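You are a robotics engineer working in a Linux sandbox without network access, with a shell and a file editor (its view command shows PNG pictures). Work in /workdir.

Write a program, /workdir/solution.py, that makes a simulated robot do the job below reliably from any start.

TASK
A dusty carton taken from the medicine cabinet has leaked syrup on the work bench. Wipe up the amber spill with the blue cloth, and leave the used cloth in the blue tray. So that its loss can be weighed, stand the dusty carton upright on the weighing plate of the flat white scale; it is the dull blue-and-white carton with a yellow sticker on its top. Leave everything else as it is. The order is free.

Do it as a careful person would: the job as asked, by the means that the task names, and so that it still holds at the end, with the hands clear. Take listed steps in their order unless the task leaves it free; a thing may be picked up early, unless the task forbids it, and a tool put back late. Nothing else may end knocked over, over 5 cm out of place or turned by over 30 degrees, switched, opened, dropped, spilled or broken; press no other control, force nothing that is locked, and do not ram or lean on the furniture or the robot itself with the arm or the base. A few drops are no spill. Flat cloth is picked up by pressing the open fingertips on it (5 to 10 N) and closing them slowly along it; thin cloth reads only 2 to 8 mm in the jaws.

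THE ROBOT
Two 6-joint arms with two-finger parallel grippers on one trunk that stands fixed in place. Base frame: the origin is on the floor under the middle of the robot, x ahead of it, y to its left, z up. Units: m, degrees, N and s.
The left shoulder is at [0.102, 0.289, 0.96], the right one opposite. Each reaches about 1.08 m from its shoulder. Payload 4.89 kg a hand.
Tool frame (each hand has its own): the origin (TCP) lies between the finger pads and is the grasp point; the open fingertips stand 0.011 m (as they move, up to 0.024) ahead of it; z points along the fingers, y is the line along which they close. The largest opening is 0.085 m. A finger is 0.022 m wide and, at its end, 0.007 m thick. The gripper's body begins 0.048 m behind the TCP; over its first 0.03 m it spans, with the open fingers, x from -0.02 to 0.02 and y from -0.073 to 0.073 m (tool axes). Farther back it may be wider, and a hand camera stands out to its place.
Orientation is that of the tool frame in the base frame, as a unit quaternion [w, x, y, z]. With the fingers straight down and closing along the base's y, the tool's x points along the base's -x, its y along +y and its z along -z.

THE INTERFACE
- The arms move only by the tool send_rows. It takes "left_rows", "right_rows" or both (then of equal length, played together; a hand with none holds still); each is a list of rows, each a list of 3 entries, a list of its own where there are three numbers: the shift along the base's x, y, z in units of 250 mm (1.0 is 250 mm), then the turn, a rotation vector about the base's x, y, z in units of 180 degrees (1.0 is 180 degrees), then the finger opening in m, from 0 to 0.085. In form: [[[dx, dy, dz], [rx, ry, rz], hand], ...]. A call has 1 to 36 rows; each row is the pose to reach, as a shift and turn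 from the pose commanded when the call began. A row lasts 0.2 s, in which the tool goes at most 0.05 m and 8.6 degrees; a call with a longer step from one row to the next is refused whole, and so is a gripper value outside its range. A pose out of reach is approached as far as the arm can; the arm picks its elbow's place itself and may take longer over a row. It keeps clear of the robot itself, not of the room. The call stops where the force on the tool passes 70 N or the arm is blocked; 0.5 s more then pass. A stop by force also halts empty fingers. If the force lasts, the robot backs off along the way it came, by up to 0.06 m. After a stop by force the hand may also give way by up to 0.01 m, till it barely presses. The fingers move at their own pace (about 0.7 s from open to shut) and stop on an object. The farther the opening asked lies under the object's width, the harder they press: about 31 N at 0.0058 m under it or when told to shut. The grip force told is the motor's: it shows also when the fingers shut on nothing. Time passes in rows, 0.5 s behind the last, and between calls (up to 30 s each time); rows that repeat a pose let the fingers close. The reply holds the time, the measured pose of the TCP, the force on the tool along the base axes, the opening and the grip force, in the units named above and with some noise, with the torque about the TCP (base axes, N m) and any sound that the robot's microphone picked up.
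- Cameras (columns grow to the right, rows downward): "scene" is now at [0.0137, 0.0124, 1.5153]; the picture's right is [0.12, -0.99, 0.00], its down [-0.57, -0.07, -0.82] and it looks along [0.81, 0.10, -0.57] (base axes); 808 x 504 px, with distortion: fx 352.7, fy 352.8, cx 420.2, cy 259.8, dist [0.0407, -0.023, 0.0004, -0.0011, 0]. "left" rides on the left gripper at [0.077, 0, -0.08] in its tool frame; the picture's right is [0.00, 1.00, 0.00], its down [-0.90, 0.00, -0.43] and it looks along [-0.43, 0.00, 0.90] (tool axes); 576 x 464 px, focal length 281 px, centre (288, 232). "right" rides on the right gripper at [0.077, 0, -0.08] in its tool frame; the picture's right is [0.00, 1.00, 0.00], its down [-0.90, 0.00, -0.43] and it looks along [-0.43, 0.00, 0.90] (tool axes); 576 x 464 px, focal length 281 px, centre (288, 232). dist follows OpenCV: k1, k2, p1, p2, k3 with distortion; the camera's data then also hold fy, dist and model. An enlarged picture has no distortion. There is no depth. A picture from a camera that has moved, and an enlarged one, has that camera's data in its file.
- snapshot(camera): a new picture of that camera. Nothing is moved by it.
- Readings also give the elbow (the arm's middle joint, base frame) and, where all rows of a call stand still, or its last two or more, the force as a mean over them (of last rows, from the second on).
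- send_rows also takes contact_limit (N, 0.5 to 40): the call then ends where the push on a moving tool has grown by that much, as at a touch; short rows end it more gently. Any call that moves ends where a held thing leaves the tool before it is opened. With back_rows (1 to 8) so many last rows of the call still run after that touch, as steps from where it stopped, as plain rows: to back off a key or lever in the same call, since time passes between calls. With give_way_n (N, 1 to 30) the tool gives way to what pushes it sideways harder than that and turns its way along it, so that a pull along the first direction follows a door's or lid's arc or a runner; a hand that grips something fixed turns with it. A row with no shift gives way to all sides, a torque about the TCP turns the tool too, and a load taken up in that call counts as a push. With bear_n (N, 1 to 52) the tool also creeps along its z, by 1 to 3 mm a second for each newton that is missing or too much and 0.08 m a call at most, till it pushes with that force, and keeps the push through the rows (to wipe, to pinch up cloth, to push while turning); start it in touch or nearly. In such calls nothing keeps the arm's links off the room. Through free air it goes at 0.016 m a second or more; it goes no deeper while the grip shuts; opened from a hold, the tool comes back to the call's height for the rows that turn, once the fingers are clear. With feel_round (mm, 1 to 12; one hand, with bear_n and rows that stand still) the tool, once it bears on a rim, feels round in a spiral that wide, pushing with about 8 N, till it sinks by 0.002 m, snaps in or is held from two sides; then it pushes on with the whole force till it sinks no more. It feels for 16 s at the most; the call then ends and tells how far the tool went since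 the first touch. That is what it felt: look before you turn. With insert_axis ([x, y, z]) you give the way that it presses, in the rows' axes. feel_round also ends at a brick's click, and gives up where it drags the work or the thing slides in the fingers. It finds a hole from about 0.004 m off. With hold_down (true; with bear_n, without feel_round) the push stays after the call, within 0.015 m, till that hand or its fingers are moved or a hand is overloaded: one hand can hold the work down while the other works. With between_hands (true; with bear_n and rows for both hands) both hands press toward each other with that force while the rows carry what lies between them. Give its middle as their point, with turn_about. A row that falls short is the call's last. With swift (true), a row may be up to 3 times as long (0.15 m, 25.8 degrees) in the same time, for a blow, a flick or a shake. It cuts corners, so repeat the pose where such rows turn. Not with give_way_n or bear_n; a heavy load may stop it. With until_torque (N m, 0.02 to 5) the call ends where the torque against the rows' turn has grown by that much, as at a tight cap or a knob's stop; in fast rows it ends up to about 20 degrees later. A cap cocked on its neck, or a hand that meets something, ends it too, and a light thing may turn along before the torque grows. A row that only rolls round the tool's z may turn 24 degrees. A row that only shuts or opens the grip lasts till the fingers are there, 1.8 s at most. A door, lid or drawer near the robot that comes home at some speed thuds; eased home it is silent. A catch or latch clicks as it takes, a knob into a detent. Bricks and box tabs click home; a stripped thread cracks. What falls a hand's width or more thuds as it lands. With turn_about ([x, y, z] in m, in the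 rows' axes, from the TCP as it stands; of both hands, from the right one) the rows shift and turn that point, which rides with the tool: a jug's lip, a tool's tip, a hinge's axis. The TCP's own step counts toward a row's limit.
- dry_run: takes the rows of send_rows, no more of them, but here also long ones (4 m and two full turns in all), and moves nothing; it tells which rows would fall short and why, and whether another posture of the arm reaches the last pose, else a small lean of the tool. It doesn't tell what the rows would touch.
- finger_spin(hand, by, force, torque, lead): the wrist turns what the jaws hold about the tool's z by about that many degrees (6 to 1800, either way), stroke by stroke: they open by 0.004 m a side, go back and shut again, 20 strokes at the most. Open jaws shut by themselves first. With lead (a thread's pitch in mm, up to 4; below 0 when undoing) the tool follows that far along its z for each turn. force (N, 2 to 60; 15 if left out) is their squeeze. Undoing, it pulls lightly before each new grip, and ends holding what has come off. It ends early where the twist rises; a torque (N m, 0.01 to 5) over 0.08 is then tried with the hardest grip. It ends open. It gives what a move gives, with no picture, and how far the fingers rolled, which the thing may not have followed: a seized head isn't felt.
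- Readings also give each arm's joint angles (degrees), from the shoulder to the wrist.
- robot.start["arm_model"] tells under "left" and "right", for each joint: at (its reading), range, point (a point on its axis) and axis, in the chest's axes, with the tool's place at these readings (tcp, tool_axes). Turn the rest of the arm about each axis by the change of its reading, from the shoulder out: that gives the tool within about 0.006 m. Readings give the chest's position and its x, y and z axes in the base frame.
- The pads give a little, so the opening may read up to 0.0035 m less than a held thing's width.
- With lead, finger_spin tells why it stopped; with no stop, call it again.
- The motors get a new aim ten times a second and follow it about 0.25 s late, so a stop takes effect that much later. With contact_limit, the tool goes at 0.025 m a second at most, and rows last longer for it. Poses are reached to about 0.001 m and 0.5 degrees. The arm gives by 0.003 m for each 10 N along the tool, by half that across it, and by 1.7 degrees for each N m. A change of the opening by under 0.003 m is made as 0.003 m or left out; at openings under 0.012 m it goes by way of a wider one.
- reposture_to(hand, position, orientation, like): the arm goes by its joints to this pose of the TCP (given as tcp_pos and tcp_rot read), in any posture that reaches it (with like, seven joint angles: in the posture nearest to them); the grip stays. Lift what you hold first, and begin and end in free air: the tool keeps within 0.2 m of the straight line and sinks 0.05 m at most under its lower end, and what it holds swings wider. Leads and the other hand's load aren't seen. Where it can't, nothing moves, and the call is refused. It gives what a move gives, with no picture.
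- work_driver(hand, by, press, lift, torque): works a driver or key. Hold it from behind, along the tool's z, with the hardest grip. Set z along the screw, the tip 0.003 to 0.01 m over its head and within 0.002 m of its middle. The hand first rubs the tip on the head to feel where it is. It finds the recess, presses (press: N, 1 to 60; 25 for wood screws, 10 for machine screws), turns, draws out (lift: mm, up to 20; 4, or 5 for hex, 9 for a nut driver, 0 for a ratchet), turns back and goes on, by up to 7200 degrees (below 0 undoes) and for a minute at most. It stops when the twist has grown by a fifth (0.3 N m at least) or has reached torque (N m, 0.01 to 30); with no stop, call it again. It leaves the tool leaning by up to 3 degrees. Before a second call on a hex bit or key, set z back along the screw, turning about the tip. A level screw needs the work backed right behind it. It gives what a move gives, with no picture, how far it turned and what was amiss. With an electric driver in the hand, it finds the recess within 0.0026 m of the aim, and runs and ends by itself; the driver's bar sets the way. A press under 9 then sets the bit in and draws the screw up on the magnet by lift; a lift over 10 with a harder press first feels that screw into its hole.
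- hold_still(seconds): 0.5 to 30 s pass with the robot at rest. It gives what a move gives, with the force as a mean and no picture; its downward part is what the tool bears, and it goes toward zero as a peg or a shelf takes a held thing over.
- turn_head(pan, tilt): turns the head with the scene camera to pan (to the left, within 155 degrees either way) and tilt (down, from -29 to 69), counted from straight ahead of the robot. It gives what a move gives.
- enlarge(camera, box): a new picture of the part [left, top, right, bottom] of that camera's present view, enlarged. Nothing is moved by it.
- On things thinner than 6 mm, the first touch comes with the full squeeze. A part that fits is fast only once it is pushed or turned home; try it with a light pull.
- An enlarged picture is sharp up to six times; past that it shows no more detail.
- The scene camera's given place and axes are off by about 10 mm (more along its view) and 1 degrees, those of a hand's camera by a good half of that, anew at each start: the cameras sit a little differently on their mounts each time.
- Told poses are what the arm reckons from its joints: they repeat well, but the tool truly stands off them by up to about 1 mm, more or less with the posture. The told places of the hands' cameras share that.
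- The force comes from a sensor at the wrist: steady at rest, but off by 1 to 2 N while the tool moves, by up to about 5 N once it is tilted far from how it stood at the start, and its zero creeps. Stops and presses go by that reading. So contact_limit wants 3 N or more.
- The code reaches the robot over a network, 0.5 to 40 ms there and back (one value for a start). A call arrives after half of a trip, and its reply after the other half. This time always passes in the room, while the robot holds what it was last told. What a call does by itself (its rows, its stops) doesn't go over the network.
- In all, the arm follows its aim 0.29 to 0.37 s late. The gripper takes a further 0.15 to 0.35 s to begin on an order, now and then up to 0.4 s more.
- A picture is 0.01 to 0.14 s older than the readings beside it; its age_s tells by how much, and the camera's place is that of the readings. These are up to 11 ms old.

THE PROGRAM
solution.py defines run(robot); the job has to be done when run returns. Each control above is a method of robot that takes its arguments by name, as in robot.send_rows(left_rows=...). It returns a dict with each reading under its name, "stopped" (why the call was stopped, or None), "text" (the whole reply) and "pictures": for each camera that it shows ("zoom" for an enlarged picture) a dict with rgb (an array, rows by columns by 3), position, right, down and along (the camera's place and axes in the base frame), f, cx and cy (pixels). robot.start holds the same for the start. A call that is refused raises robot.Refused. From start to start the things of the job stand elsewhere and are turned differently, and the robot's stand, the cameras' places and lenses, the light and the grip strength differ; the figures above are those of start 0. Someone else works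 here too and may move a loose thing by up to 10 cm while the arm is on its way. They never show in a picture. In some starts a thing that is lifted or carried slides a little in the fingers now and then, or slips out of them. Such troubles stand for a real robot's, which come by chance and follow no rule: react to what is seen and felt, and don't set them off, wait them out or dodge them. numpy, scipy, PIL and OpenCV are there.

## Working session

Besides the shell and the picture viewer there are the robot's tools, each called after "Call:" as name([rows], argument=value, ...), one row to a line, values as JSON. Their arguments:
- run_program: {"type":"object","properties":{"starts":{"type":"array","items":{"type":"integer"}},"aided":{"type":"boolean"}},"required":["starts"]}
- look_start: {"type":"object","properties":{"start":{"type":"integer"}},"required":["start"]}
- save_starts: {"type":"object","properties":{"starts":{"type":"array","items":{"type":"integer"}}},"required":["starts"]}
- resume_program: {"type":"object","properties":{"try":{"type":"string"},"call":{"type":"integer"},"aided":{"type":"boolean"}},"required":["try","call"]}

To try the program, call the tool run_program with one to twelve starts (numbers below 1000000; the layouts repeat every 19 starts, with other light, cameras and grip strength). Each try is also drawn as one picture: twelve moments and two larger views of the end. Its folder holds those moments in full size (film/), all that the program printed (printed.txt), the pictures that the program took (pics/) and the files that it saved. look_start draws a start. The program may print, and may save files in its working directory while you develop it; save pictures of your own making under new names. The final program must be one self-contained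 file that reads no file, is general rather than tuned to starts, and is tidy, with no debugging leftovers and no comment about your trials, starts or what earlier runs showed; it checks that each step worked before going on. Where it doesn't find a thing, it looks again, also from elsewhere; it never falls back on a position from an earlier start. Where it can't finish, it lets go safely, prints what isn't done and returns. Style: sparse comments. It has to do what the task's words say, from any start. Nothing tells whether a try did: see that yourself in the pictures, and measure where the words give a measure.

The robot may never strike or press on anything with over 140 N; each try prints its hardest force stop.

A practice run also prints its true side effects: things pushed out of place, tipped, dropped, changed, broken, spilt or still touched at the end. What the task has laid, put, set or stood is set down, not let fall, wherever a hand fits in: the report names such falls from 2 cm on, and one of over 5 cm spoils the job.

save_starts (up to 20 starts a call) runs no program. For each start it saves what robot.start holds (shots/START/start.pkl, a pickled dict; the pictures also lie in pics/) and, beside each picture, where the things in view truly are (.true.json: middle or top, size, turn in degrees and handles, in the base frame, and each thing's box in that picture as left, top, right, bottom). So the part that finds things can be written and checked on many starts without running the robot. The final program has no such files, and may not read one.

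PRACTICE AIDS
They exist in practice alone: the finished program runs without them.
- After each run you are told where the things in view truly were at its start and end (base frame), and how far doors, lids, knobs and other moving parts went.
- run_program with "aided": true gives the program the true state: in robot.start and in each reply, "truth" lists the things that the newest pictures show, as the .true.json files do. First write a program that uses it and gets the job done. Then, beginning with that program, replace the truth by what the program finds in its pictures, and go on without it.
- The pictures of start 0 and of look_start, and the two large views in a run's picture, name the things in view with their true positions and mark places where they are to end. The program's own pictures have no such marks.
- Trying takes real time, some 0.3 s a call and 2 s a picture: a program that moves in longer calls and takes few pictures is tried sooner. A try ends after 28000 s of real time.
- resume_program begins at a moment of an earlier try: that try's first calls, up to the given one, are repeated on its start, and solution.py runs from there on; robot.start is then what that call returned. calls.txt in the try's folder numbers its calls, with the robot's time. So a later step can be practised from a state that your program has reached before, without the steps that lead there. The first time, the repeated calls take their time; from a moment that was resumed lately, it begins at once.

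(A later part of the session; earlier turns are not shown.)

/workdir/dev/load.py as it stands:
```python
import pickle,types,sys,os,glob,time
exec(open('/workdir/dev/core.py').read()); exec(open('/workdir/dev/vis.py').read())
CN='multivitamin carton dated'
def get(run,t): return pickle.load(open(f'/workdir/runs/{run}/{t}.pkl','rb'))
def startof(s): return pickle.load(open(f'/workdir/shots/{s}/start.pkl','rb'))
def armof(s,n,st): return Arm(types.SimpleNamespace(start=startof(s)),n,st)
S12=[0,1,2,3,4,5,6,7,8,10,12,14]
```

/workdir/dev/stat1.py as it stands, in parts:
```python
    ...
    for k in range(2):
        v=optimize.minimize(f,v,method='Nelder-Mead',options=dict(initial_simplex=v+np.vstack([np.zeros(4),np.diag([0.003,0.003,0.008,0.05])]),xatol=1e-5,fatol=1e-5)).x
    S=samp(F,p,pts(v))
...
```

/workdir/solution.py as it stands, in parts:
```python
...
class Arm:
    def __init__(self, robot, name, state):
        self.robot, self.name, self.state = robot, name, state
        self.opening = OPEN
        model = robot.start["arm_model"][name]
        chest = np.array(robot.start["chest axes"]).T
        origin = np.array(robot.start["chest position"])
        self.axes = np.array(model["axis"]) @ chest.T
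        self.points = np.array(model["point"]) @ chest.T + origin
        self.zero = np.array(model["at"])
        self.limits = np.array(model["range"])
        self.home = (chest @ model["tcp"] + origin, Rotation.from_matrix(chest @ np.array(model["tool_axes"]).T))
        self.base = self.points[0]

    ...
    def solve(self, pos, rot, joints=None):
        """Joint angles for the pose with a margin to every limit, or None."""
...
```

View /workdir/dev/m0.png

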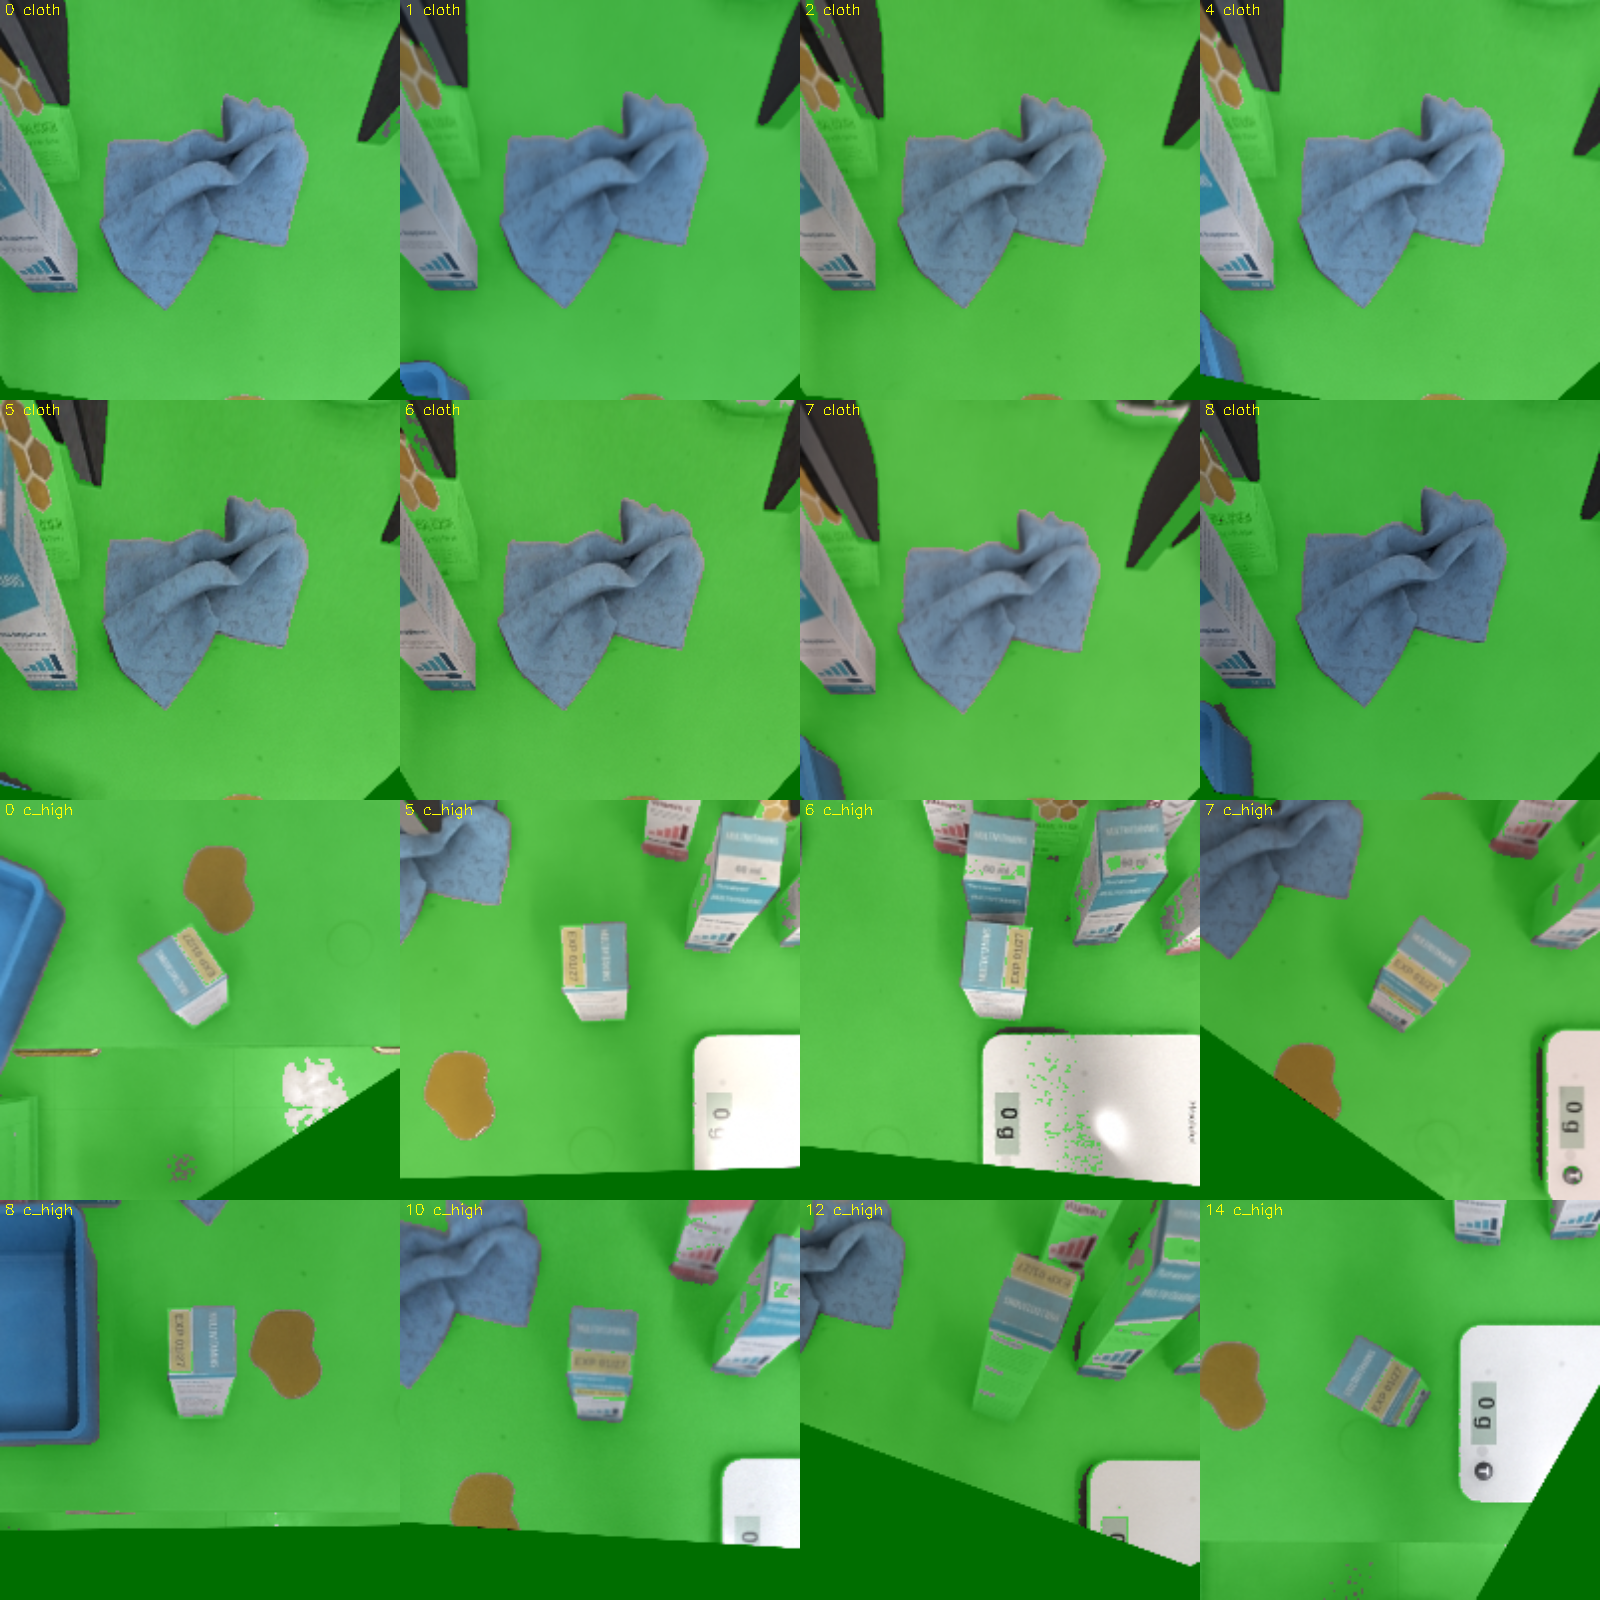

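```bash
cd /workdir; mkdir -p dev/old; cp dev/core.py dev/vis.py dev/old/; cat > dev/core.py <<'E'
"""Stand the dusty carton on the scale, wipe up the spill and leave the cloth in the tray."""
import math
from collections import namedtuple

import cv2
import numpy as np
from scipy import ndimage, optimize
from scipy.spatial.transform import Rotation

BENCH_Z = 0.80
BENCH_MIDDLE = np.array([0.85, 0.1, BENCH_Z])
FREE_Z = BENCH_Z + 0.19
CARTON_SIDE, CARTON_HEIGHT = 0.045, 0.11
SCALE_SIZE, PLATE_Z, PLATE_SIDE, PLATE_SHIFT = (0.22, 0.17), BENCH_Z + 0.018, 0.14, 0.018
TRAY_SIZE, RIM_Z = (0.30, 0.19), BENCH_Z + 0.05
OPEN, ROUND_CARTON, ON_CARTON = 0.085, 0.072, 0.036
UP = np.array([0.0, 0.0, 1.0])
FINGERS_DOWN = Rotation.from_quat([0, 1, 0, 0])

Place = namedtuple("Place", "pos yaw score")


class Unfinished(Exception):
    """A step cannot be done."""


class Retry(Exception):
    """Things are not as they were last seen: the step has to look again."""


def heading(angle):
    return np.array([math.cos(math.radians(angle)), math.sin(math.radians(angle)), 0.0])


def bearing(vector):
    return math.degrees(math.atan2(vector[1], vector[0]))


def at_height(point, z):
    return np.array([point[0], point[1], z])


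def apart(a, b):
    return np.linalg.norm((a - b)[..., :2], axis=-1)


def turned(points, yaw):
    return points @ np.array([heading(yaw), heading(yaw + 90), UP])


def nearest_turn(yaw, wanted, period):
    return wanted + (yaw - wanted + period / 2) % period - period / 2


def outside(points, place, size):
    """How far the points lie outside a level rectangle; below zero within it."""
    return np.max(np.abs(turned(points - place.pos, -place.yaw)[..., :2]) - np.array(size) / 2, axis=-1)


def grid(*axes):
    return np.stack(np.meshgrid(*axes, indexing="ij"), -1)


def span(half, step):
    count = round(half / step)
    return np.arange(-count, count + 1) * step


def patch(centre, reach, step):
    """A level square of points round `centre`."""
    return centre + grid(span(reach, step), span(reach, step), [0.0])[:, :, 0]


def ramp(value, low, high):
    return np.clip((value - low) / (high - low), 0, 1)


def tool(yaw=0.0, lean=0.0):
    """Fingers down, camera looking toward `yaw`, then fingertips swung that way by `lean`."""
    return Rotation.from_euler("ZY", [yaw, -lean], degrees=True) * FINGERS_DOWN
E
cat > dev/vis.py <<'E'


class View:
    """A picture with its camera. Colours are log ratios against the picture's own grey:
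    warm (red over blue), green (over the other two) and light."""

    def __init__(self, picture, shift=np.zeros(3)):
        self.picture = picture
        self.axes = np.array([picture["right"], picture["down"], picture["along"]])
        self.origin = picture["position"] + shift
        self.size = np.array(picture["rgb"].shape[1::-1])
        red, green, blue = cv2.split(np.log(cv2.GaussianBlur(picture["rgb"].astype(np.float32), (0, 0), 0.8) + 4))
        colours = np.dstack([red - blue, green - (red + blue) / 2, (red + green + blue) / 3])
        grey = np.all(np.abs(colours - [0.05, 0.0, 4.8]) < [0.3, 0.08, 0.65], axis=-1)
        colours -= np.median(colours[grey] if grey.any() else colours.reshape(-1, 3), axis=0)
        self.warm, self.green, self.light = cv2.split(colours)

    def project(self, points):
        x, y, z = np.moveaxis((points - self.origin) @ self.axes.T, -1, 0)
        x, y = x / np.maximum(z, 1e-3), y / np.maximum(z, 1e-3)
        if "dist" in self.picture:
            k1, k2, p1, p2, k3 = self.picture["dist"]
            r2 = np.minimum(x * x + y * y, 3.0)
            k = 1 + r2 * (k1 + r2 * (k2 + r2 * k3))
            x, y = x * k + 2 * p1 * x * y + p2 * (r2 + 2 * x * x), y * k + p1 * (r2 + 2 * y * y) + 2 * p2 * x * y
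        f = self.picture["f"]
        return np.stack([self.picture["cx"] + f * x, self.picture["cy"] + self.picture.get("fy", f) * y], -1)

    def sample(self, points, image, unseen=0.0):
        """The image's values at a two-dimensional array of points in the room."""
        pixels = (self.project(points) - 0.5).astype(np.float32)
        return cv2.remap(np.asarray(image, np.float32), pixels, None, cv2.INTER_LINEAR, borderValue=unseen)

    def blobs(self, image, centre, reach, least, thickness=0.0, step=0.002):
        """Marked areas of at least `least` square metres on the level of `centre`, as points, largest first."""
        points = patch(centre, reach, step)
        mask = (self.sample(points, image) > 0.5).astype(np.uint8)
        if thickness:
            disc = cv2.getStructuringElement(cv2.MORPH_ELLIPSE, (round(thickness / step) | 1,) * 2)
            mask = cv2.morphologyEx(cv2.morphologyEx(mask, cv2.MORPH_CLOSE, np.ones((3, 3))), cv2.MORPH_OPEN, disc)
        labels, _ = ndimage.label(mask)
        areas = np.bincount(labels.ravel())[1:] * step ** 2
        return [points[labels == index + 1] for index in np.argsort(-areas) if areas[index] >= least]

    def amber(self, depth=0.6):
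        return (self.warm > depth) & (self.green > 0.2 * self.warm) & (self.light + self.warm / 2 - self.green / 3 < 0.22)

    def cloth_blue(self):
        hue = (self.green > -0.03) & (self.green < -0.125 * self.warm)
        return (self.warm < -0.28) & (self.warm > -0.82) & hue & (self.light > -1.4)

    def tray_blue(self):
        return (self.warm < -0.78) & (self.green > 0.06) & (self.green < -0.24 * self.warm)

    def bench_grey(self):
        return (abs(self.warm - 0.02) < 0.1) & (abs(self.green) < 0.035) & (self.light > -0.9) & (self.light < 0.35)

    def white(self):
        return ramp(self.light, -0.3, 0.6) * ramp(abs(self.green), 0.07, 0.04) * ramp(abs(self.warm + 0.1), 0.3, 0.2)

    def carton_print(self):
        """1 where the picture is yellow like the sticker, -1 where it is blue like the carton."""
        yellow = ramp(self.warm, 0.0, 0.2) * ramp(self.green, 0.02, 0.07) * ramp(self.warm, 1.15, 0.9)
        blue = ramp(-self.warm, 0.12, 0.38) * ramp(self.green / np.maximum(-self.warm, 0.1), 0.08, 0.15)
        return yellow - blue

    def behind_carton(self, carton):
        half = CARTON_SIDE / 2 + 0.005
        corners = grid([-half, half], [-half, half], [-CARTON_HEIGHT - 0.005, 0.0]).reshape(-1, 3)
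        hull = cv2.convexHull(self.project(carton.pos + turned(corners, carton.yaw)).astype(np.int32))
        return cv2.fillConvexPoly(np.zeros(self.light.shape, np.uint8), hull, 1) > 0


def carton_model():
    """Points on and just round the faces of the carton (origin at the top's middle, x toward the sticker),
    with their face's normal, the normal of a face that would hide them, and their print."""
    half, parts = CARTON_SIDE / 2, []
    across = np.arange(-half - 0.00225, half + 0.003, 0.0015)
    a, b = grid(across, across).reshape(-1, 2).T
    beyond = np.column_stack([np.sign(a) * (abs(a) > half), np.sign(b) * (abs(b) > half), 0 * a])
    ink = 1.0 * ((a > 0.007) & (a < 0.021) & (abs(b) < 0.021)) - (a < 0.006)
    parts.append((np.column_stack([a, b, 0 * a]), UP + 0 * beyond, beyond, ink))
    depths = np.r_[np.arange(0.0007, 0.045, 0.0014), np.arange(0.047, CARTON_HEIGHT, 0.005)]
    b, down = grid(across, depths).reshape(-1, 2).T
    for side in range(4):
        ink = -1.0 * (down < 0.0056)
        if side == 0:
            ink = -1.0 * ((down < 0.038 - b / 4) | (down > 0.098) | ((down < 0.082) & (down > 0.073 - b / 3)))
            ink[(abs(down - 0.032) < 0.006) & (abs(b) < 0.0185)] = 1
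        normal, right = heading(90 * side), heading(90 * side + 90)
        beyond = np.outer(np.sign(b) * (abs(b) > half), right)
        parts.append((half * normal + np.outer(b, right) - np.outer(down, UP), normal + 0 * beyond, beyond, ink))
    points, normals, beyond, ink = (np.concatenate(column) for column in zip(*parts))
    edges = np.abs(beyond).sum(axis=1)
    return [column[edges < 1.2] for column in (points, normals, beyond, ink * (edges == 0))]


CARTON_MODEL = carton_model()


def carton_matcher(view, image, pos, yaw):
    """A function that scores places near this one by how well the picture shows the carton there."""
    points, normals, beyond, ink = CARTON_MODEL
    sight = turned(view.origin - pos, -yaw) - points
    weight = np.sum(sight * normals, axis=1) / np.linalg.norm(sight, axis=1)
    pixels = view.project(pos + turned(points, yaw))
    shown = (weight > 0.1) & (np.sum(sight * beyond, axis=1) <= 0) & np.all((pixels > 4) & (pixels < view.size - 4), axis=1)
    points, weight, ink = points[shown], weight[shown], ink[shown]
    total = weight @ ink ** 2

    def score(pos, yaw):
        if total < 60:
            return 0.0
        return 1 - weight @ (view.sample((pos + turned(points, yaw))[None], image)[0] - ink) ** 2 / total

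    return score


def best_guess(view, image, poses):
    places = [Place(pos, yaw, carton_matcher(view, image, pos, yaw)(pos, yaw)) for pos, yaw in poses]
    return max(places, key=lambda place: place.score)


def fit_carton(view, image, place, with_height):
    steps = np.array([[0.003, 0, 0, 0], [0, 0.003, 0, 0], [0, 0, 0, 5.0]])
    if with_height:
        steps = np.vstack([steps, np.r_[0.04 * (place.pos - view.origin), 0]])
    pose = np.r_[place.pos, place.yaw]
    options = dict(initial_simplex=np.eye(len(steps) + 1, len(steps), -1), xatol=0.03, fatol=1e-3)
    for _ in range(2):
        score = carton_matcher(view, image, pose[:3], pose[3])
        result = optimize.minimize(lambda v: -score(pose[:3] + v @ steps[:, :3], pose[3] + v @ steps[:, 3]),
                                   np.zeros(len(steps)), method="Nelder-Mead", options=options)
        pose = pose + result.x @ steps
    return Place(pose[:3], pose[3], -result.fun)


def find_carton(view, centre, reach, with_height=False):
    """The middle of the top of the standing carton with the yellow sticker, or None."""
    image = view.carton_print()
    points = patch(at_height(centre, BENCH_Z + CARTON_HEIGHT), reach, 0.002)
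    plan = view.sample(points, image)
    yellow = ndimage.gaussian_filter(np.maximum(plan, 0), 2.5)
    blue = ndimage.maximum_filter(ndimage.gaussian_filter(np.maximum(-plan, 0), 3), 21)
    promise = yellow * blue
    peaks = (promise == ndimage.maximum_filter(promise, 7)) & (promise > 0.12)
    guesses = []
    for sticker in points[peaks][np.argsort(-promise[peaks])[:14]]:
        poses = [(sticker + turned(np.array([-0.014, aside, 0]), yaw), yaw)
                 for yaw in range(0, 360, 20) for aside in (-0.011, 0, 0.011)]
        guesses.append(best_guess(view, image, poses))
    fits = [fit_carton(view, image, guess, with_height) for guess in sorted(guesses, key=lambda place: -place.score)[:3]]
    best = max(fits, key=lambda place: place.score, default=None)
    return best if best and best.score > 0.5 and abs(best.pos[2] - points[0, 0, 2]) < 0.035 else None


def find_rectangle(view, image, size, centre, reach, hidden=False):
    """The place of a level rectangle inside whose outline `image` is higher than outside. Yaw is its long way."""
    image = np.where(hidden, np.nan, image).astype(np.float32)
    sides = [(sign * np.eye(3)[axis], np.eye(3)[1 - axis]) for axis in (0, 1) for sign in (-1, 1)]
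    best = Place(centre, 0.0, 0.0)
    for reach, step, swing, turn, gap, count in ((reach, 0.012, 90, 9, 0.012, 6), (0.016, 0.002, 7.5, 1.5, 0.004, 14)):
        along = np.linspace(-0.85, 0.85, count)
        outward = np.repeat([normal for normal, _ in sides], count, axis=0)
        rim = np.concatenate([(normal + np.outer(along, way)) * [*size, 0] / 2 for normal, way in sides])
        places, tries = patch(best.pos, reach, step).reshape(-1, 1, 3), []
        for yaw in best.yaw + span(swing, turn):
            inner, outer = (view.sample(places + turned(rim + sign * gap * outward, yaw), image, np.nan) for sign in (-1, 1))
            score = np.nan_to_num(inner - outer).mean(axis=1)
            tries.append(Place(places[np.argmax(score), 0], yaw, score.max()))
        best = max(tries, key=lambda place: place.score)
    return best


def find_scale(view, centre, reach, carton=None):
    """The scale with its yaw toward the greenish display, or None."""
    hidden = (view.light < -1.1) | (view.behind_carton(carton) if carton else False)
    scale = find_rectangle(view, view.white(), SCALE_SIZE, at_height(centre, PLATE_Z), reach, hidden)
    strip = grid(0.08 + span(0.01, 0.002), span(0.04, 0.002), [0.0])[:, :, 0]
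    display = (view.green > 0.04) & ~hidden
    yaw = max((scale.yaw, scale.yaw + 180), key=lambda yaw: view.sample(scale.pos + turned(strip, yaw), display).sum())
    return scale._replace(yaw=yaw) if scale.score > 0.2 else None


def plate_of(scale):
    return scale._replace(pos=scale.pos - PLATE_SHIFT * heading(scale.yaw))


def find_tray(view, centre, reach):
    found = view.blobs(view.tray_blue(), at_height(centre, RIM_Z), reach + TRAY_SIZE[0] / 2, 0.005, step=0.004)
    if not found:
        return None
    tray = find_rectangle(view, view.tray_blue(), TRAY_SIZE, found[0].mean(axis=0), 0.12, view.light < -1.3)
    return tray if tray.score > 0.3 else None


def find_cloth(view, centre, reach):
    """Points all over the cloth, or None. The shaded outer walls of the tray have its colour and are passed over."""
    for part in view.blobs(view.cloth_blue(), at_height(centre, BENCH_Z + 0.01), reach, 0.003, thickness=0.04):
        return part
    return None


def find_spill(view, centre, reach):
    for part in view.blobs(view.amber(), at_height(centre, BENCH_Z), reach, 0.001, thickness=0.024):
        return part
    return None
E
cat > dev/arm.py <<'E'


class Arm:
    def __init__(self, robot, name):
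        self.robot, self.name, self.state = robot, name, robot.start
        self.opening = OPEN
        self.mount_error = None
        model = robot.start["arm_model"][name]
        chest = np.array(robot.start["chest axes"]).T
        origin = np.array(robot.start["chest position"])
        self.axes = np.array(model["axis"]) @ chest.T
        self.points = np.array(model["point"]) @ chest.T + origin
        self.zero = np.array(model["at"])
        self.limits = np.array(model["range"])
        self.home = (chest @ model["tcp"] + origin, Rotation.from_matrix(chest @ np.array(model["tool_axes"]).T))
        self.base = self.points[0]

    def read(self, key):
        return np.array(self.state[f"{self.name}_{key}"], float)

    @property
    def pos(self):
        return self.read("tcp_pos")

    @property
    def rot(self):
        return Rotation.from_quat(np.roll(self.read("tcp_rot"), -1))

    @property
    def yaw(self):
        return bearing(self.rot.apply([0, 1, 0])) - 90

    @property
    def width(self):
        return float(self.read("width"))

    def forward(self, joints):
        turns = Rotation.from_rotvec(self.axes * np.radians(joints - self.zero)[:, None]).as_matrix()
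        matrix, shift, axes, points = np.eye(3), np.zeros(3), [], []
        for turn, axis, point in zip(turns, self.axes, self.points):
            axes.append(matrix @ axis)
            points.append(matrix @ point + shift)
            shift = shift + matrix @ (point - turn @ point)
            matrix = matrix @ turn
        return matrix @ self.home[0] + shift, Rotation.from_matrix(matrix) * self.home[1], np.array(axes), np.array(points)

    def reaches(self, pos, rot):
        """Whether the pose can be taken with a margin to every joint's limit."""
        joints = self.read("joint angles")
        for _ in range(40):
            now, turn, axes, points = self.forward(joints)
            error = np.r_[pos - now, 0.3 * (rot * turn.inv()).as_rotvec()]
            if np.linalg.norm(error) < 5e-4:
                margin = np.minimum(joints - self.limits[:, 0], self.limits[:, 1] - joints)
                return np.delete(margin, 2).min() > 6 and joints[3] > 20 and 25 < joints[5] < 155
            jacobian = np.vstack([np.cross(axes, now - points).T, 0.3 * axes.T])
            step = np.degrees(jacobian.T @ np.linalg.solve(jacobian @ jacobian.T + 1e-5 * np.eye(6), error))
            joints += step * min(1.0, 20 / np.abs(step).max())
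            joints[3] = max(joints[3], 10)
        return False

    def most_upright(self, points, yaw):
        """The least leaning orientation in which all the points are reached, or None."""
        for lean in range(0, 36, 5):
            if all(self.reaches(point, tool(yaw, lean)) for point in points):
                return tool(yaw, lean)
        return None

    def send(self, rows, **options):
        """Plays rows of shift (m), turn (rad) and opening; returns why they were stopped, or None."""
        rows = [[(np.asarray(shift) / 0.25).tolist(), (np.asarray(turn) / math.pi).tolist(), float(opening)]
                for shift, turn, opening in rows]
        self.state = self.robot.send_rows(**{f"{self.name}_rows": rows}, **options)
        self.opening = rows[-1][2]
        return self.state["stopped"]

    def move(self, pos, rot=None, opening=None, step=0.04, **options):
        rot = self.rot if rot is None else rot
        opening = self.opening if opening is None else opening
        for _ in range(4):
            shift, turn = pos - self.pos, (rot * self.rot.inv()).as_rotvec()
            count = max(1, math.ceil(np.linalg.norm(shift) / step), math.ceil(np.linalg.norm(turn) / 0.14))
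            shares = np.minimum(np.arange(1, count + 2) / count, 1)[:36]
            stopped = self.send([(share * shift, share * turn, opening) for share in shares], **options)
            if stopped or count <= 36:
                break
        return stopped

    def travel(self, pos, rot=None, opening=None, step=0.04):
        """A move through free air that has to arrive."""
        if self.move(pos, rot, opening, step) or np.linalg.norm(self.pos - pos) > 0.015:
            raise Retry("the hand did not get where it was sent")

    def grip(self, opening):
        self.send([(np.zeros(3), np.zeros(3), opening)])

    def touch_down(self, lowest, force):
        return self.move(at_height(self.pos, lowest), step=0.004, contact_limit=force)

    def withdraw(self):
        """Backs out along the fingers until they are above everything that stands about."""
        if self.pos[2] < FREE_Z - 0.01:
            along = self.rot.apply(UP)
            self.move(self.pos + along * (FREE_Z - self.pos[2]) / along[2], step=0.025)

    def let_go(self):
        """Sets down whatever the fingers hold and backs out."""
        if self.opening <= ON_CARTON:
            if self.width > 0.001:
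                self.touch_down(BENCH_Z + 0.02, 4)
            self.grip(ROUND_CARTON)
        self.withdraw()

    def park(self):
        pos = np.array([0.45, math.copysign(0.57, self.base[1]), 1.15])
        if np.linalg.norm(self.pos - pos) > 0.01:
            self.withdraw()
            self.move(pos, tool(), OPEN)

    def look(self):
        picture = self.robot.snapshot(camera=self.name)["pictures"][self.name]
        if self.mount_error is None:
            self.mount_error = self.measure_mount(View(picture), View(self.robot.start["pictures"][self.name]))
        return View(picture, self.rot.apply(self.mount_error))

    def look_at(self, target, distance):
        """Points the open hand at the target from about that distance and takes a picture."""
        self.withdraw()
        for lean in range(0, 51, 10):
            rot = tool(bearing(target - self.base), lean)
            pos = target - distance * rot.apply(UP)
            pos[2] = max(pos[2], FREE_Z)
            if self.reaches(pos, rot):
                self.travel(pos, rot, OPEN)
                return self.look()
        raise Retry("a thing lies out of reach")

    def measure_mount(self, view, earlier):
        """How far the camera sits off its told place, in tool axes, from where the open fingertips show.
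        Only the fingers are dark in both views."""
        light = np.clip(np.maximum(view.light, earlier.light), -1.1, -0.4)
        edge = [((-0.011, z), (-1, 0)) for z in np.arange(-0.016, 0.0071, 0.0015)]
        edge += [((x, 0.011), (0, 1)) for x in np.arange(-0.007, 0.0071, 0.001)]
        edge += [((0.0098, 0.0098), (0.7, 0.7)), ((-0.0098, 0.0098), (-0.7, 0.7))] * 4
        rim = np.array([(x, side * self.width / 2, z) for (x, z), _ in edge for side in (-1, 1)])
        outward = np.array([(x, 0, z) for _, (x, z) in edge for _ in (-1, 1)])
        best = np.zeros(3)
        for reach, step, gap in ((0.024, 0.0016, 0.003), (0.003, 0.0003, 0.0015)):
            shifts = best + (grid(*[span(reach, step)] * 3).reshape(-1, 3) * [0.8, 0.8, 1.8]) @ view.axes
            inner, outer = (view.sample(self.pos + self.rot.apply(rim + sign * gap * outward) - shifts[:, None], light)
                            for sign in (-1, 1))
            best = shifts[np.argmax((outer - inner).mean(axis=1))]
        return self.rot.inv().apply(best)
E
cat > dev/job.py <<'E'


def attempts(step, count=6):
    for _ in range(count):
        try:
            return step()
        except Retry as trouble:
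            reason = trouble
    raise Unfinished(reason)


def need(found, reason):
    if found is None:
        raise Retry(reason)
    return found


def way_round(start, goal, obstacles):
    """A waypoint for a short way between two places that keeps off the obstacle points."""
    def cost(via):
        path = np.concatenate([np.linspace(start, via, 15), np.linspace(via, goal, 15)])
        gaps = apart(path[:, None], obstacles).min(axis=1, initial=1.0)
        length = apart(start, via) + apart(via, goal)
        return length * (1 + 10 * np.mean(ramp(gaps, 0.06, 0.02)))

    middle = (start + goal) / 2
    nearest = min(start[0], goal[0]) - 0.05
    return min((via for via in patch(middle, 0.24, 0.03).reshape(-1, 3) if via[0] >= nearest), key=cost)


class Job:
    def __init__(self, robot):
        self.robot = robot
        self.arms = [Arm(robot, "left"), Arm(robot, "right")]
        sight = BENCH_MIDDLE - robot.start["pictures"]["scene"]["position"]
        robot.turn_head(pan=bearing(sight), tilt=math.degrees(math.atan2(-sight[2], apart(sight, UP))))
        self.head = View(robot.snapshot(camera="scene")["pictures"]["scene"])
        self.head_shift = np.zeros(3)
        self.crosswise = False
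        self.spill = self.tray = self.wiper = None

    def zoom(self, centre, half_depth, half_width):
        corners = centre + grid([-half_depth, half_depth], [-half_width, half_width], [0.0, 0.1]).reshape(-1, 3)
        pixels = np.clip(self.head.project(corners - self.head_shift), 0, self.head.size)
        box = [int(value) for value in (*pixels.min(axis=0), *pixels.max(axis=0))]
        return View(self.robot.enlarge(camera="scene", box=box)["pictures"]["zoom"], self.head_shift)

    def nearest_arm(self, point):
        return min(self.arms, key=lambda arm: apart(arm.base, point))

    def clear_hands(self, but=None):
        for arm in self.arms:
            if arm is not but:
                arm.let_go()
                arm.park()

    def search(self, find, name):
        """Looks over the bench with the head, then part by part with the head and with the hands."""
        self.clear_hands()
        found = find(self.zoom(BENCH_MIDDLE, 0.25, 0.55), BENCH_MIDDLE, 0.55)
        parts = [BENCH_MIDDLE + [0, y, 0] for y in (0, -0.3, 0.3)]
        for part in parts:
            if found is None:
                found = find(self.zoom(part, 0.25, 0.25), part, 0.3)
        for part in parts:
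            if found is None:
                found = find(self.close_look(part, 0.3), part, 0.35)
        if found is None:
            raise Unfinished(f"{name} is nowhere to be seen")
        return found

    def close_look(self, target, distance, arm=None):
        arm = arm or self.nearest_arm(target)
        self.clear_hands(but=arm)
        return arm.look_at(target, distance)

    def weigh_carton(self):
        carton = self.search(find_carton, "the carton")
        rough = self.search(find_scale, "the scale")
        survey = self.zoom(BENCH_MIDDLE, 0.25, 0.55)
        view = self.close_look(rough.pos, 0.23)
        on_scale = find_carton(view, rough.pos, 0.12, with_height=True)
        scale = need(find_scale(view, rough.pos, 0.15, on_scale), "the scale is not where it was seen")
        if on_scale and self.stands_on_plate(on_scale, scale):
            return
        marked = survey.amber() | survey.cloth_blue() | survey.tray_blue()
        parts = survey.blobs(marked, BENCH_MIDDLE, 0.5, 0.0005, thickness=0.024, step=0.008)
        obstacles = np.concatenate([np.zeros((0, 3)), *parts]) + scale.pos - rough.pos

        arm, carton, end_rot = self.take_carton(on_scale or carton, scale)
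        carton, scale = self.carry_carton(arm, carton, scale, end_rot, obstacles)
        arm.let_go()
        view = arm.look()
        carton = need(find_carton(view, carton.pos, 0.1, with_height=True), "the carton does not stand")
        if not self.stands_on_plate(carton, find_scale(view, scale.pos, 0.12, carton) or scale):
            raise Retry("the carton stands off the plate")

    @staticmethod
    def stands_on_plate(carton, scale):
        return outside(carton.pos, plate_of(scale), (PLATE_SIDE, PLATE_SIDE)) < -0.75 * CARTON_SIDE

    def plan_grasp(self, carton, plate):
        """The arm, the grasp and the orientations at both ends, with the least lean that reaches."""
        yaw = nearest_turn(carton.yaw, 0, 90)
        yaws = (yaw, yaw - math.copysign(90, yaw))
        for yaw in yaws[::-1] if self.crosswise else yaws:
            for lean in range(0, 41, 5):
                # The carton's near edge has to stay clear of the knuckles.
                depth = (0.026 - CARTON_SIDE / 2 * math.sin(math.radians(lean))) / math.cos(math.radians(lean))
                grasp, rot = carton.pos - depth * UP, tool(yaw, lean)
                over_plate = at_height(plate.pos, PLATE_Z + CARTON_HEIGHT)
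                for arm in sorted(self.arms, key=lambda arm: apart(arm.base, plate.pos)):
                    if arm.reaches(grasp + 0.07 * UP, rot) and arm.reaches(grasp, rot):
                        for end_rot in (rot, tool(bearing(plate.pos - arm.base), lean)):
                            if all(arm.reaches(over_plate + z * UP, end_rot) for z in (-0.03, 0.05)):
                                return arm, grasp, rot, end_rot
        raise Retry("the carton stands out of reach")

    def take_carton(self, carton, scale):
        plate = plate_of(scale)

        def measure(view):
            found = need(find_carton(view, carton.pos, 0.17, with_height=True), "the carton is not where it was seen")
            top = CARTON_HEIGHT + (PLATE_Z if outside(found.pos, scale, SCALE_SIZE) < 0 else BENCH_Z)
            sight = found.pos - view.origin
            found = found._replace(pos=found.pos + sight * (top - found.pos[2]) / sight[2])
            return fit_carton(view, view.carton_print(), found, with_height=False)

        carton = measure(self.close_look(carton.pos, 0.14, self.plan_grasp(carton, plate)[0]))
        for _ in range(4):
            arm, grasp, rot, _ = self.plan_grasp(carton, plate)
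            if apart(arm.pos, grasp) > 0.2:
                self.close_look(carton.pos, 0.14, arm)
            arm.travel(grasp + 0.07 * UP, rot, ROUND_CARTON)
            before, carton = carton, measure(arm.look())
            chosen, grasp, rot, end_rot = self.plan_grasp(carton, plate)
            if apart(before.pos, carton.pos) < 0.008 and chosen is arm and (rot * arm.rot.inv()).magnitude() < 0.15:
                break
        else:
            raise Retry("the carton does not stay in one place")

        arm.travel(grasp + 0.05 * UP, rot)
        if arm.move(grasp, step=0.005, contact_limit=5):
            self.crosswise = not self.crosswise
            raise Retry("something is in the fingers' way")
        seen = self.carton_in_hand(arm, arm.look(), carton.yaw)
        if seen is None or apart(seen.pos, arm.pos) > 0.014:
            raise Retry("the carton is not between the fingers")
        arm.grip(ON_CARTON)
        if abs(arm.width - CARTON_SIDE) > 0.005:
            raise Retry("the fingers did not close on the carton's sides")
        return arm, carton, end_rot

    @staticmethod
    def carton_in_hand(arm, view, yaw):
        image = view.carton_print()
        poses = [(arm.pos + z * UP + x * heading(arm.yaw), yaw) for z in span(0.036, 0.003) for x in (-0.008, 0, 0.008)]
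        carton = fit_carton(view, image, best_guess(view, image, poses), with_height=True)
        return carton if carton.score > 0.3 else None

    def carry_carton(self, arm, carton, scale, end_rot, obstacles):
        """Carries the carton to the plate just above the surface, watching in short legs how it sits in the fingers."""
        twist = carton.yaw - arm.yaw
        held = need(self.carton_in_hand(arm, arm.look(), carton.yaw), "the carton is not in the hand")
        misreading = held.pos - at_height(arm.pos, carton.pos[2])
        via = way_round(arm.pos, at_height(plate_of(scale).pos, arm.pos[2]), obstacles)
        clearance = 0.01
        for _ in range(30):
            view = arm.look()
            held = need(self.carton_in_hand(arm, view, arm.yaw + twist), "the carton slipped")
            carton = held._replace(pos=held.pos - misreading)
            depth = carton.pos[2] - arm.pos[2]
            on_edge = abs(outside(carton.pos, scale, SCALE_SIZE)) < 0.75 * CARTON_SIDE
            if (depth < 0.004 or apart(carton.pos, arm.pos) > 0.008) and not on_edge:
                raise Retry("the carton slid in the fingers")
            if apart(arm.pos, scale.pos) < 0.2:
                seen = find_scale(view, scale.pos, 0.11, carton)
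                if seen and apart(seen.pos, scale.pos) > 0.01:
                    scale = seen._replace(yaw=nearest_turn(seen.yaw, scale.yaw, 180))
            goal = plate_of(scale).pos
            if apart(arm.pos, goal) < 0.005:
                return carton, scale

            if apart(arm.pos, via) < 0.02:
                via = None
            aim = goal if via is None else via
            leg = min(1.0, 0.05 / apart(arm.pos, aim))
            pos = arm.pos + leg * (aim - arm.pos)
            near_scale = min(outside(point, scale, SCALE_SIZE) for point in (arm.pos, pos)) < 0.06
            pos[2] = (PLATE_Z if near_scale else BENCH_Z) + clearance + CARTON_HEIGHT - depth
            share = min(1.0, 0.06 / apart(arm.pos, goal))
            rot = Rotation.from_rotvec(share * (end_rot * arm.rot.inv()).as_rotvec()) * arm.rot
            if pos[2] > arm.pos[2] + 0.004:
                arm.move(at_height(arm.pos, pos[2]), step=0.007)
            if arm.move(pos, rot, step=0.005, contact_limit=3):
                clearance = min(clearance + 0.004, 0.03)
        raise Retry("the carton's way is blocked")

    def holds_cloth(self):
        return self.wiper.opening == 0 and self.wiper.width > 0.001

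    def take_cloth(self):
        arm = self.wiper
        middle = self.search(find_cloth, "the cloth").mean(axis=0)
        view = self.close_look(middle, 0.2, arm)
        for _ in range(3):
            cloth = need(find_cloth(view, middle, 0.25), "the cloth is not where it was seen")
            middle = cloth.mean(axis=0)
            pinch, rot = self.plan_pinch(view, cloth)
            arm.travel(pinch - 0.1 * rot.apply(UP), rot)
            view = arm.look()
            cloth = need(find_cloth(view, middle, 0.25), "the cloth is not where it was seen")
            if apart(cloth.mean(axis=0), middle) < 0.025:
                break
        arm.travel(pinch + 0.04 * UP, step=0.02)
        if not arm.touch_down(BENCH_Z, 5) or arm.pos[2] > BENCH_Z + 0.04:
            raise Retry("the fingers did not come down on the cloth")
        arm.send([(np.zeros(3), np.zeros(3), opening) for opening in np.r_[np.linspace(OPEN, 0, 13), 0]], bear_n=6)
        arm.withdraw()
        self.check_cloth()

    def plan_pinch(self, view, cloth):
        """A pinch near the cloth's middle with both fingertips on it and nothing else under the hand."""
        middle = cloth.mean(axis=0)
        blue = view.cloth_blue()
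        clutter = ~(blue | view.bench_grey() | view.amber(0.1) | (view.light < -0.9))
        tips = grid(span(0.02, 0.01), span(0.05, 0.01), [0.0]).reshape(-1, 3)
        hand = grid(span(0.07, 0.01) - 0.04, span(0.085, 0.01), [0.03]).reshape(-1, 3)
        spots, options = patch(middle, 0.08, 0.01).reshape(-1, 1, 3), []
        for swing in (0, -15, 15):
            yaw = bearing(middle - self.wiper.base) + swing
            costs = (apart(spots[:, 0], middle) + abs(swing) / 3000
                     + 0.1 * view.sample(spots + turned(tips, yaw), ~blue).mean(axis=1)
                     + 0.5 * view.sample(spots + turned(hand, yaw), clutter).mean(axis=1))
            options += [(cost, spot, yaw) for cost, spot in zip(costs, spots[:, 0])]
        beyond = []
        for _, spot, yaw in sorted(options, key=lambda option: option[0]):
            stretch = apart(spot, self.wiper.base)
            if not any(yaw == tried and stretch > limit for tried, limit in beyond):
                rot = self.wiper.most_upright([spot + 0.05 * UP, spot], yaw)
                if rot is not None:
                    return spot, rot
                beyond.append((yaw, stretch - 0.003))
        raise Retry("the cloth lies out of reach")

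    def check_cloth(self):
        if not self.holds_cloth():
            raise Retry("the cloth slipped")

    def carry_cloth(self, pos, rot=None):
        self.wiper.move(pos, rot, step=0.035)
        self.check_cloth()

    def press_cloth(self, spot, path):
        """Lowers the cloth on the spot and draws it along the path, pressing it to the bench."""
        arm = self.wiper
        rot = need(arm.most_upright([spot + [0.04, 0, 0.07]], 0), "the spill lies out of reach")
        self.carry_cloth(at_height(spot, arm.pos[2]), rot)
        self.carry_cloth(spot + 0.05 * UP)
        arm.touch_down(BENCH_Z + 0.01, 5)
        for first in range(0, len(path), 36):
            self.check_cloth()
            arm.send([(at_height(spot + shift - arm.pos, 0), np.zeros(3), 0) for shift in path[first:first + 36]], bear_n=8)
        self.check_cloth()

    def locate_spill_and_tray(self):
        rough = self.search(find_spill, "the spill").mean(axis=0)
        tray = self.search(find_tray, "the tray")
        self.wiper = self.nearest_arm(tray.pos)
        self.tray = need(find_tray(self.close_look(tray.pos, 0.27), tray.pos, 0.15), "the tray is not where it was seen")
        spill = need(find_spill(self.close_look(rough, 0.22, self.wiper), rough, 0.2), "the spill is not where it was seen")
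        self.head_shift = self.head_shift + spill.mean(axis=0) - rough
        self.spill = spill

    def puddles(self):
        """What is left of the spill, seen with the cloth held aside."""
        middle = self.spill.mean(axis=0)
        aside = middle + [0.0, math.copysign(0.2, self.wiper.base[1]), 0.21]
        self.carry_cloth(at_height(self.wiper.pos, FREE_Z))
        self.carry_cloth(aside)
        view = self.zoom(middle, 0.14, 0.14)
        return [part.mean(axis=0) for part in view.blobs(view.amber(0.25), middle, 0.13, 1e-5, step=0.001)]

    def wipe_spill(self):
        if self.spill is None:
            self.locate_spill_and_tray()
            self.spots = [self.spill.mean(axis=0)]
        if not self.holds_cloth():
            self.take_cloth()
        for _ in range(8):
            for spot in self.spots:
                self.press_cloth(spot, [0.012 * min(1, row / 8) * heading(30 * row) for row in range(20)])
                self.carry_cloth(self.wiper.pos + 0.06 * UP)
            self.spots = self.puddles()[:4]
            if not self.spots:
                return
        raise Unfinished("syrup is left on the bench")

    def stow_cloth(self):
        if self.wiper is None:
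            raise Unfinished("the cloth was not used")
        arm = self.wiper
        if not self.holds_cloth():
            self.take_cloth()
        for _ in range(3):
            above = at_height(self.tray.pos, RIM_Z + 0.17)
            rot = need(arm.most_upright([above, at_height(above, BENCH_Z)], bearing(above - arm.base)), "the tray is out of reach")
            self.carry_cloth(at_height(arm.pos, above[2]))
            self.carry_cloth(above, rot)
            self.tray = find_tray(arm.look(), self.tray.pos, 0.15) or self.tray
            if apart(self.tray.pos, arm.pos) < 0.02:
                break
        self.carry_cloth(at_height(arm.pos, RIM_Z + 0.02))
        arm.let_go()
        view = arm.look_at(self.tray.pos, 0.27)
        self.tray = need(find_tray(view, self.tray.pos, 0.15), "the tray is not where it was seen")
        cloth = need(find_cloth(view, self.tray.pos, 0.3), "the cloth is not in the tray")
        if np.mean(outside(cloth, self.tray, TRAY_SIZE) > 0.01) > 0.05:
            raise Retry("the cloth hangs out of the tray")


def run(robot):
    job = Job(robot)
    weigh = (job.weigh_carton, "standing the carton on the scale")
    wipe = (job.wipe_spill, "wiping up the spill")
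    stow = (job.stow_cloth, "leaving the cloth in the tray")
    not_done = {}
    for step, name in (weigh, wipe, stow, weigh):
        try:
            attempts(step)
            not_done.pop(name, None)
        except (Unfinished, robot.Refused) as reason:
            not_done[name] = reason
    job.clear_hands()
    for name, reason in not_done.items():
        print(f"Not done: {name} ({reason}).")
E
cat > dev/debug.py <<'E'


_run = run
def _log(*a):
    with open('log.txt', 'a') as f: print(*a, file=f)
def _fmt(x):
    if isinstance(x, Place): return 'P(%s %.0f s%.2f)' % (np.round(x.pos, 3), x.yaw, x.score)
    if isinstance(x, np.ndarray) and x.ndim == 2: return 'blob(%s n%d)' % (np.round(x.mean(0), 3), len(x))
    if isinstance(x, np.ndarray): return str(np.round(x, 3))
    if isinstance(x, Rotation):
        e = (x * FINGERS_DOWN.inv()).as_euler('ZYX', degrees=True); return 'tool(%.0f,%.0f)' % (e[0], -e[1])
    if isinstance(x, Arm): return x.name
    if isinstance(x, (tuple, list)): return '[' + ', '.join(_fmt(y) for y in x) + ']'
    return str(x)
def _wrap(f, name):
    def g(*a, **k):
        r = f(*a, **k); _log('   ', name, _fmt(r)); return r
    return g
for _n in ('find_carton', 'find_scale', 'find_tray', 'find_cloth', 'find_spill', 'way_round'):
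    globals()[_n] = _wrap(globals()[_n], _n)
for _n in ('plan_grasp', 'plan_pinch', 'puddles'):
    setattr(Job, _n, _wrap(getattr(Job, _n), _n))
Job.carton_in_hand = staticmethod(_wrap(Job.carton_in_hand, 'in_hand'))
Arm.measure_mount = _wrap(Arm.measure_mount, 'mount')
def _init(self, *a):
    Exception.__init__(self, *a); _log('!!!', type(self).__name__, *a)
Retry.__init__ = _init; Unfinished.__init__ = _init
class _Proxy:
    def __init__(self, robot):
        self.r, self.start, self.Refused, self.n, self.known = robot, robot.start, robot.Refused, 0, {}
    def __getattr__(self, name):
        def call(**k):
            r = getattr(self.r, name)(**k); self.n += 1
            if name == 'send_rows':
                h = 'left' if 'left_rows' in k else 'right'
                _log('%3d %6.1f' % (self.n, r['t']), h[0], len(k[h + '_rows']), {a: b for a, b in k.items() if 'rows' not in a} or '', r[h + '_tcp_pos'], 'F', r[h + '_contact_force'], 'w', r[h + '_width'],
                     (r['stopped'] or '')[:90], [l[:150] for l in r['text'].split('\n') if 'sound' in l or 'hear' in l or 'short' in l] or '')
            else: _log('%3d' % self.n, name, k)
            for t in r.get('truth') or []:
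                if t['name'].startswith(('multivitamin carton dated', 'cleaning cloth', 'blue stock tray', 'bench scale pan')):
                    key = (t.get('centre', t.get('top')), t.get('yaw'), t.get('tilt'))
                    if self.known.get(t['name']) != key: _log('      TRUTH', t['name'][:14], key)
                    self.known[t['name']] = key
            return r
        return call
def run(robot):
    _run(_Proxy(robot))
E
cat > dev/build.sh <<'E'
#!/bin/bash
cd /workdir; cat dev/core.py dev/vis.py dev/arm.py dev/job.py > solution.py
for f in "$@"; do cat dev/$f.py >> solution.py; done
python3 -c "import ast;ast.parse(open('/workdir/solution.py').read())" && wc -l solution.py
E
chmod +x dev/build.sh; dev/build.sh debug
sed -i "s#exec(open('/workdir/dev/vis.py').read())#exec(open('/workdir/dev/vis.py').read()); exec(open('/workdir/dev/arm.py').read()); exec(open('/workdir/dev/job.py').read())#; s#^def armof.*#def armof(s,n,st):\n    a=Arm(types.SimpleNamespace(start=startof(s)),n); a.state=st; return a#" dev/load.py
cat > dev/t9.py <<'E'
exec(open('/workdir/dev/load.py').read())
C=pickle.load(open('dev/C.pkl','rb'))
def V(p,s,n): return View(p,C[s,n]@np.array([p['right'],p['down'],p['along']]))
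f3=lambda x:'None' if x is None else '%s %d'%(np.round(x.mean(0)[:2],3),len(x)*0.04)
for s in S12:
    t0=time.time()
    p,T,st=get(f'005_start{s}','s_zoom'); v=View(p)
    a=[find_carton(v,BENCH_MIDDLE,0.55),find_scale(v,BENCH_MIDDLE,0.55),find_tray(v,BENCH_MIDDLE,0.55)]
    b=[find_cloth(v,BENCH_MIDDLE,0.55),find_spill(v,BENCH_MIDDLE,0.55)]
    t1=time.time()
    p,T,st=get(f'005_start{s}','cloth'); v=V(p,s,'left'); arm=armof(s,'left',st)
    cl=find_cloth(v,np.array(T['cleaning cloth']['centre']),0.25)
    j=Job.__new__(Job); j.wiper=arm; spot,rot=j.plan_pinch(v,cl); e=(rot*FINGERS_DOWN.inv()).as_euler('ZYX',degrees=True)
    print(s,[None if x is None else '%.2f %.0f'%(x.score,x.yaw) for x in a],[f3(x) for x in b],f3(cl),np.round(spot-cl.mean(0),3)[:2],e[:2].round(),'%.1f %.1f'%(t1-t0,time.time()-t1))
E
python3 dev/t9.py
```

```text
823 solution.py
0 ['0.77 305', '0.60 92', '0.63 68'] ['[0.946 0.132] 209', '[0.737 0.081] 24'] [1.001 0.154] 227 [0. 0.] [-16. -20.] 1.9 0.1
1 ['0.89 264', '0.59 90', '0.50 -84'] ['[1.04 0.16] 229', '[0.817 0.113] 38'] [1.053 0.154] 228 [0. 0.] [-15. -35.] 2.0 0.1
2 ['0.85 105', '0.63 90', '0.40 -3'] ['[1.006 0.208] 239', '[0.778 0.16 ] 40'] [1.002 0.206] 226 [0. 0.] [  2. -20.] 1.8 0.1
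3 ['0.91 303', '0.48 90', '0.50 78'] ['[1.031 0.147] 258', '[0.794 0.103] 38'] [1.001 0.158] 224 [0. 0.] [-16. -20.] 1.9 0.1
4 ['0.87 335', '0.54 90', '0.65 -76'] ['[1.014 0.093] 238', 'None'] [1.002 0.108] 224 [0. 0.] [-18. -25.] 1.9 0.1
5 ['0.88 90', '0.65 90', '0.50 70'] ['[1.012 0.104] 237', '[0.783 0.058] 39'] [1.001 0.105] 224 [0. 0.] [-19. -25.] 1.7 0.1
6 ['0.85 266', '0.58 90', '0.46 -2'] ['[0.976 0.215] 227', '[0.753 0.17 ] 39'] [0.998 0.206] 221 [0. 0.] [  2. -15.] 1.7 0.1
7 ['0.80 144', '0.49 90', '0.54 -76'] ['[0.97  0.214] 224', '[0.748 0.168] 37'] [0.993 0.208] 210 [0. 0.] [-13. -15.] 1.9 0.1
8 ['0.91 89', '0.67 88', '0.52 -88'] ['[0.982 0.182] 225', '[0.761 0.14 ] 38'] [1.006 0.205] 234 [0. 0.] [-13. -20.] 1.7 0.1
10 ['0.69 178', '0.45 92', '0.52 -86'] ['[1.047 0.116] 265', '[0.806 0.064] 43'] [1.001 0.106] 223 [0. 0.] [-18. -25.] 1.9 0.1
12 ['0.87 -18', '0.49 90', '0.51 81'] ['[1.062 0.16 ] 244', '[0.832 0.112] 40'] [1.047 0.159] 218 [0. 0.] [  0. -35.] 1.8 0.1
14 ['0.81 239', '0.67 88', '0.53 -80'] ['[1.065 0.079] 237', '[0.837 0.038] 39'] [1.049 0.107] 219 [-0.01  0.  ] [-18. -35.] 2.0 0.4
```

```bash
cd /workdir; sed -i 's/            if apart(arm.pos, via) < 0.02:/            if via is not None and apart(arm.pos, via) < 0.02:/' dev/job.py; dev/build.sh debug
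```

```text
823 solution.py
```

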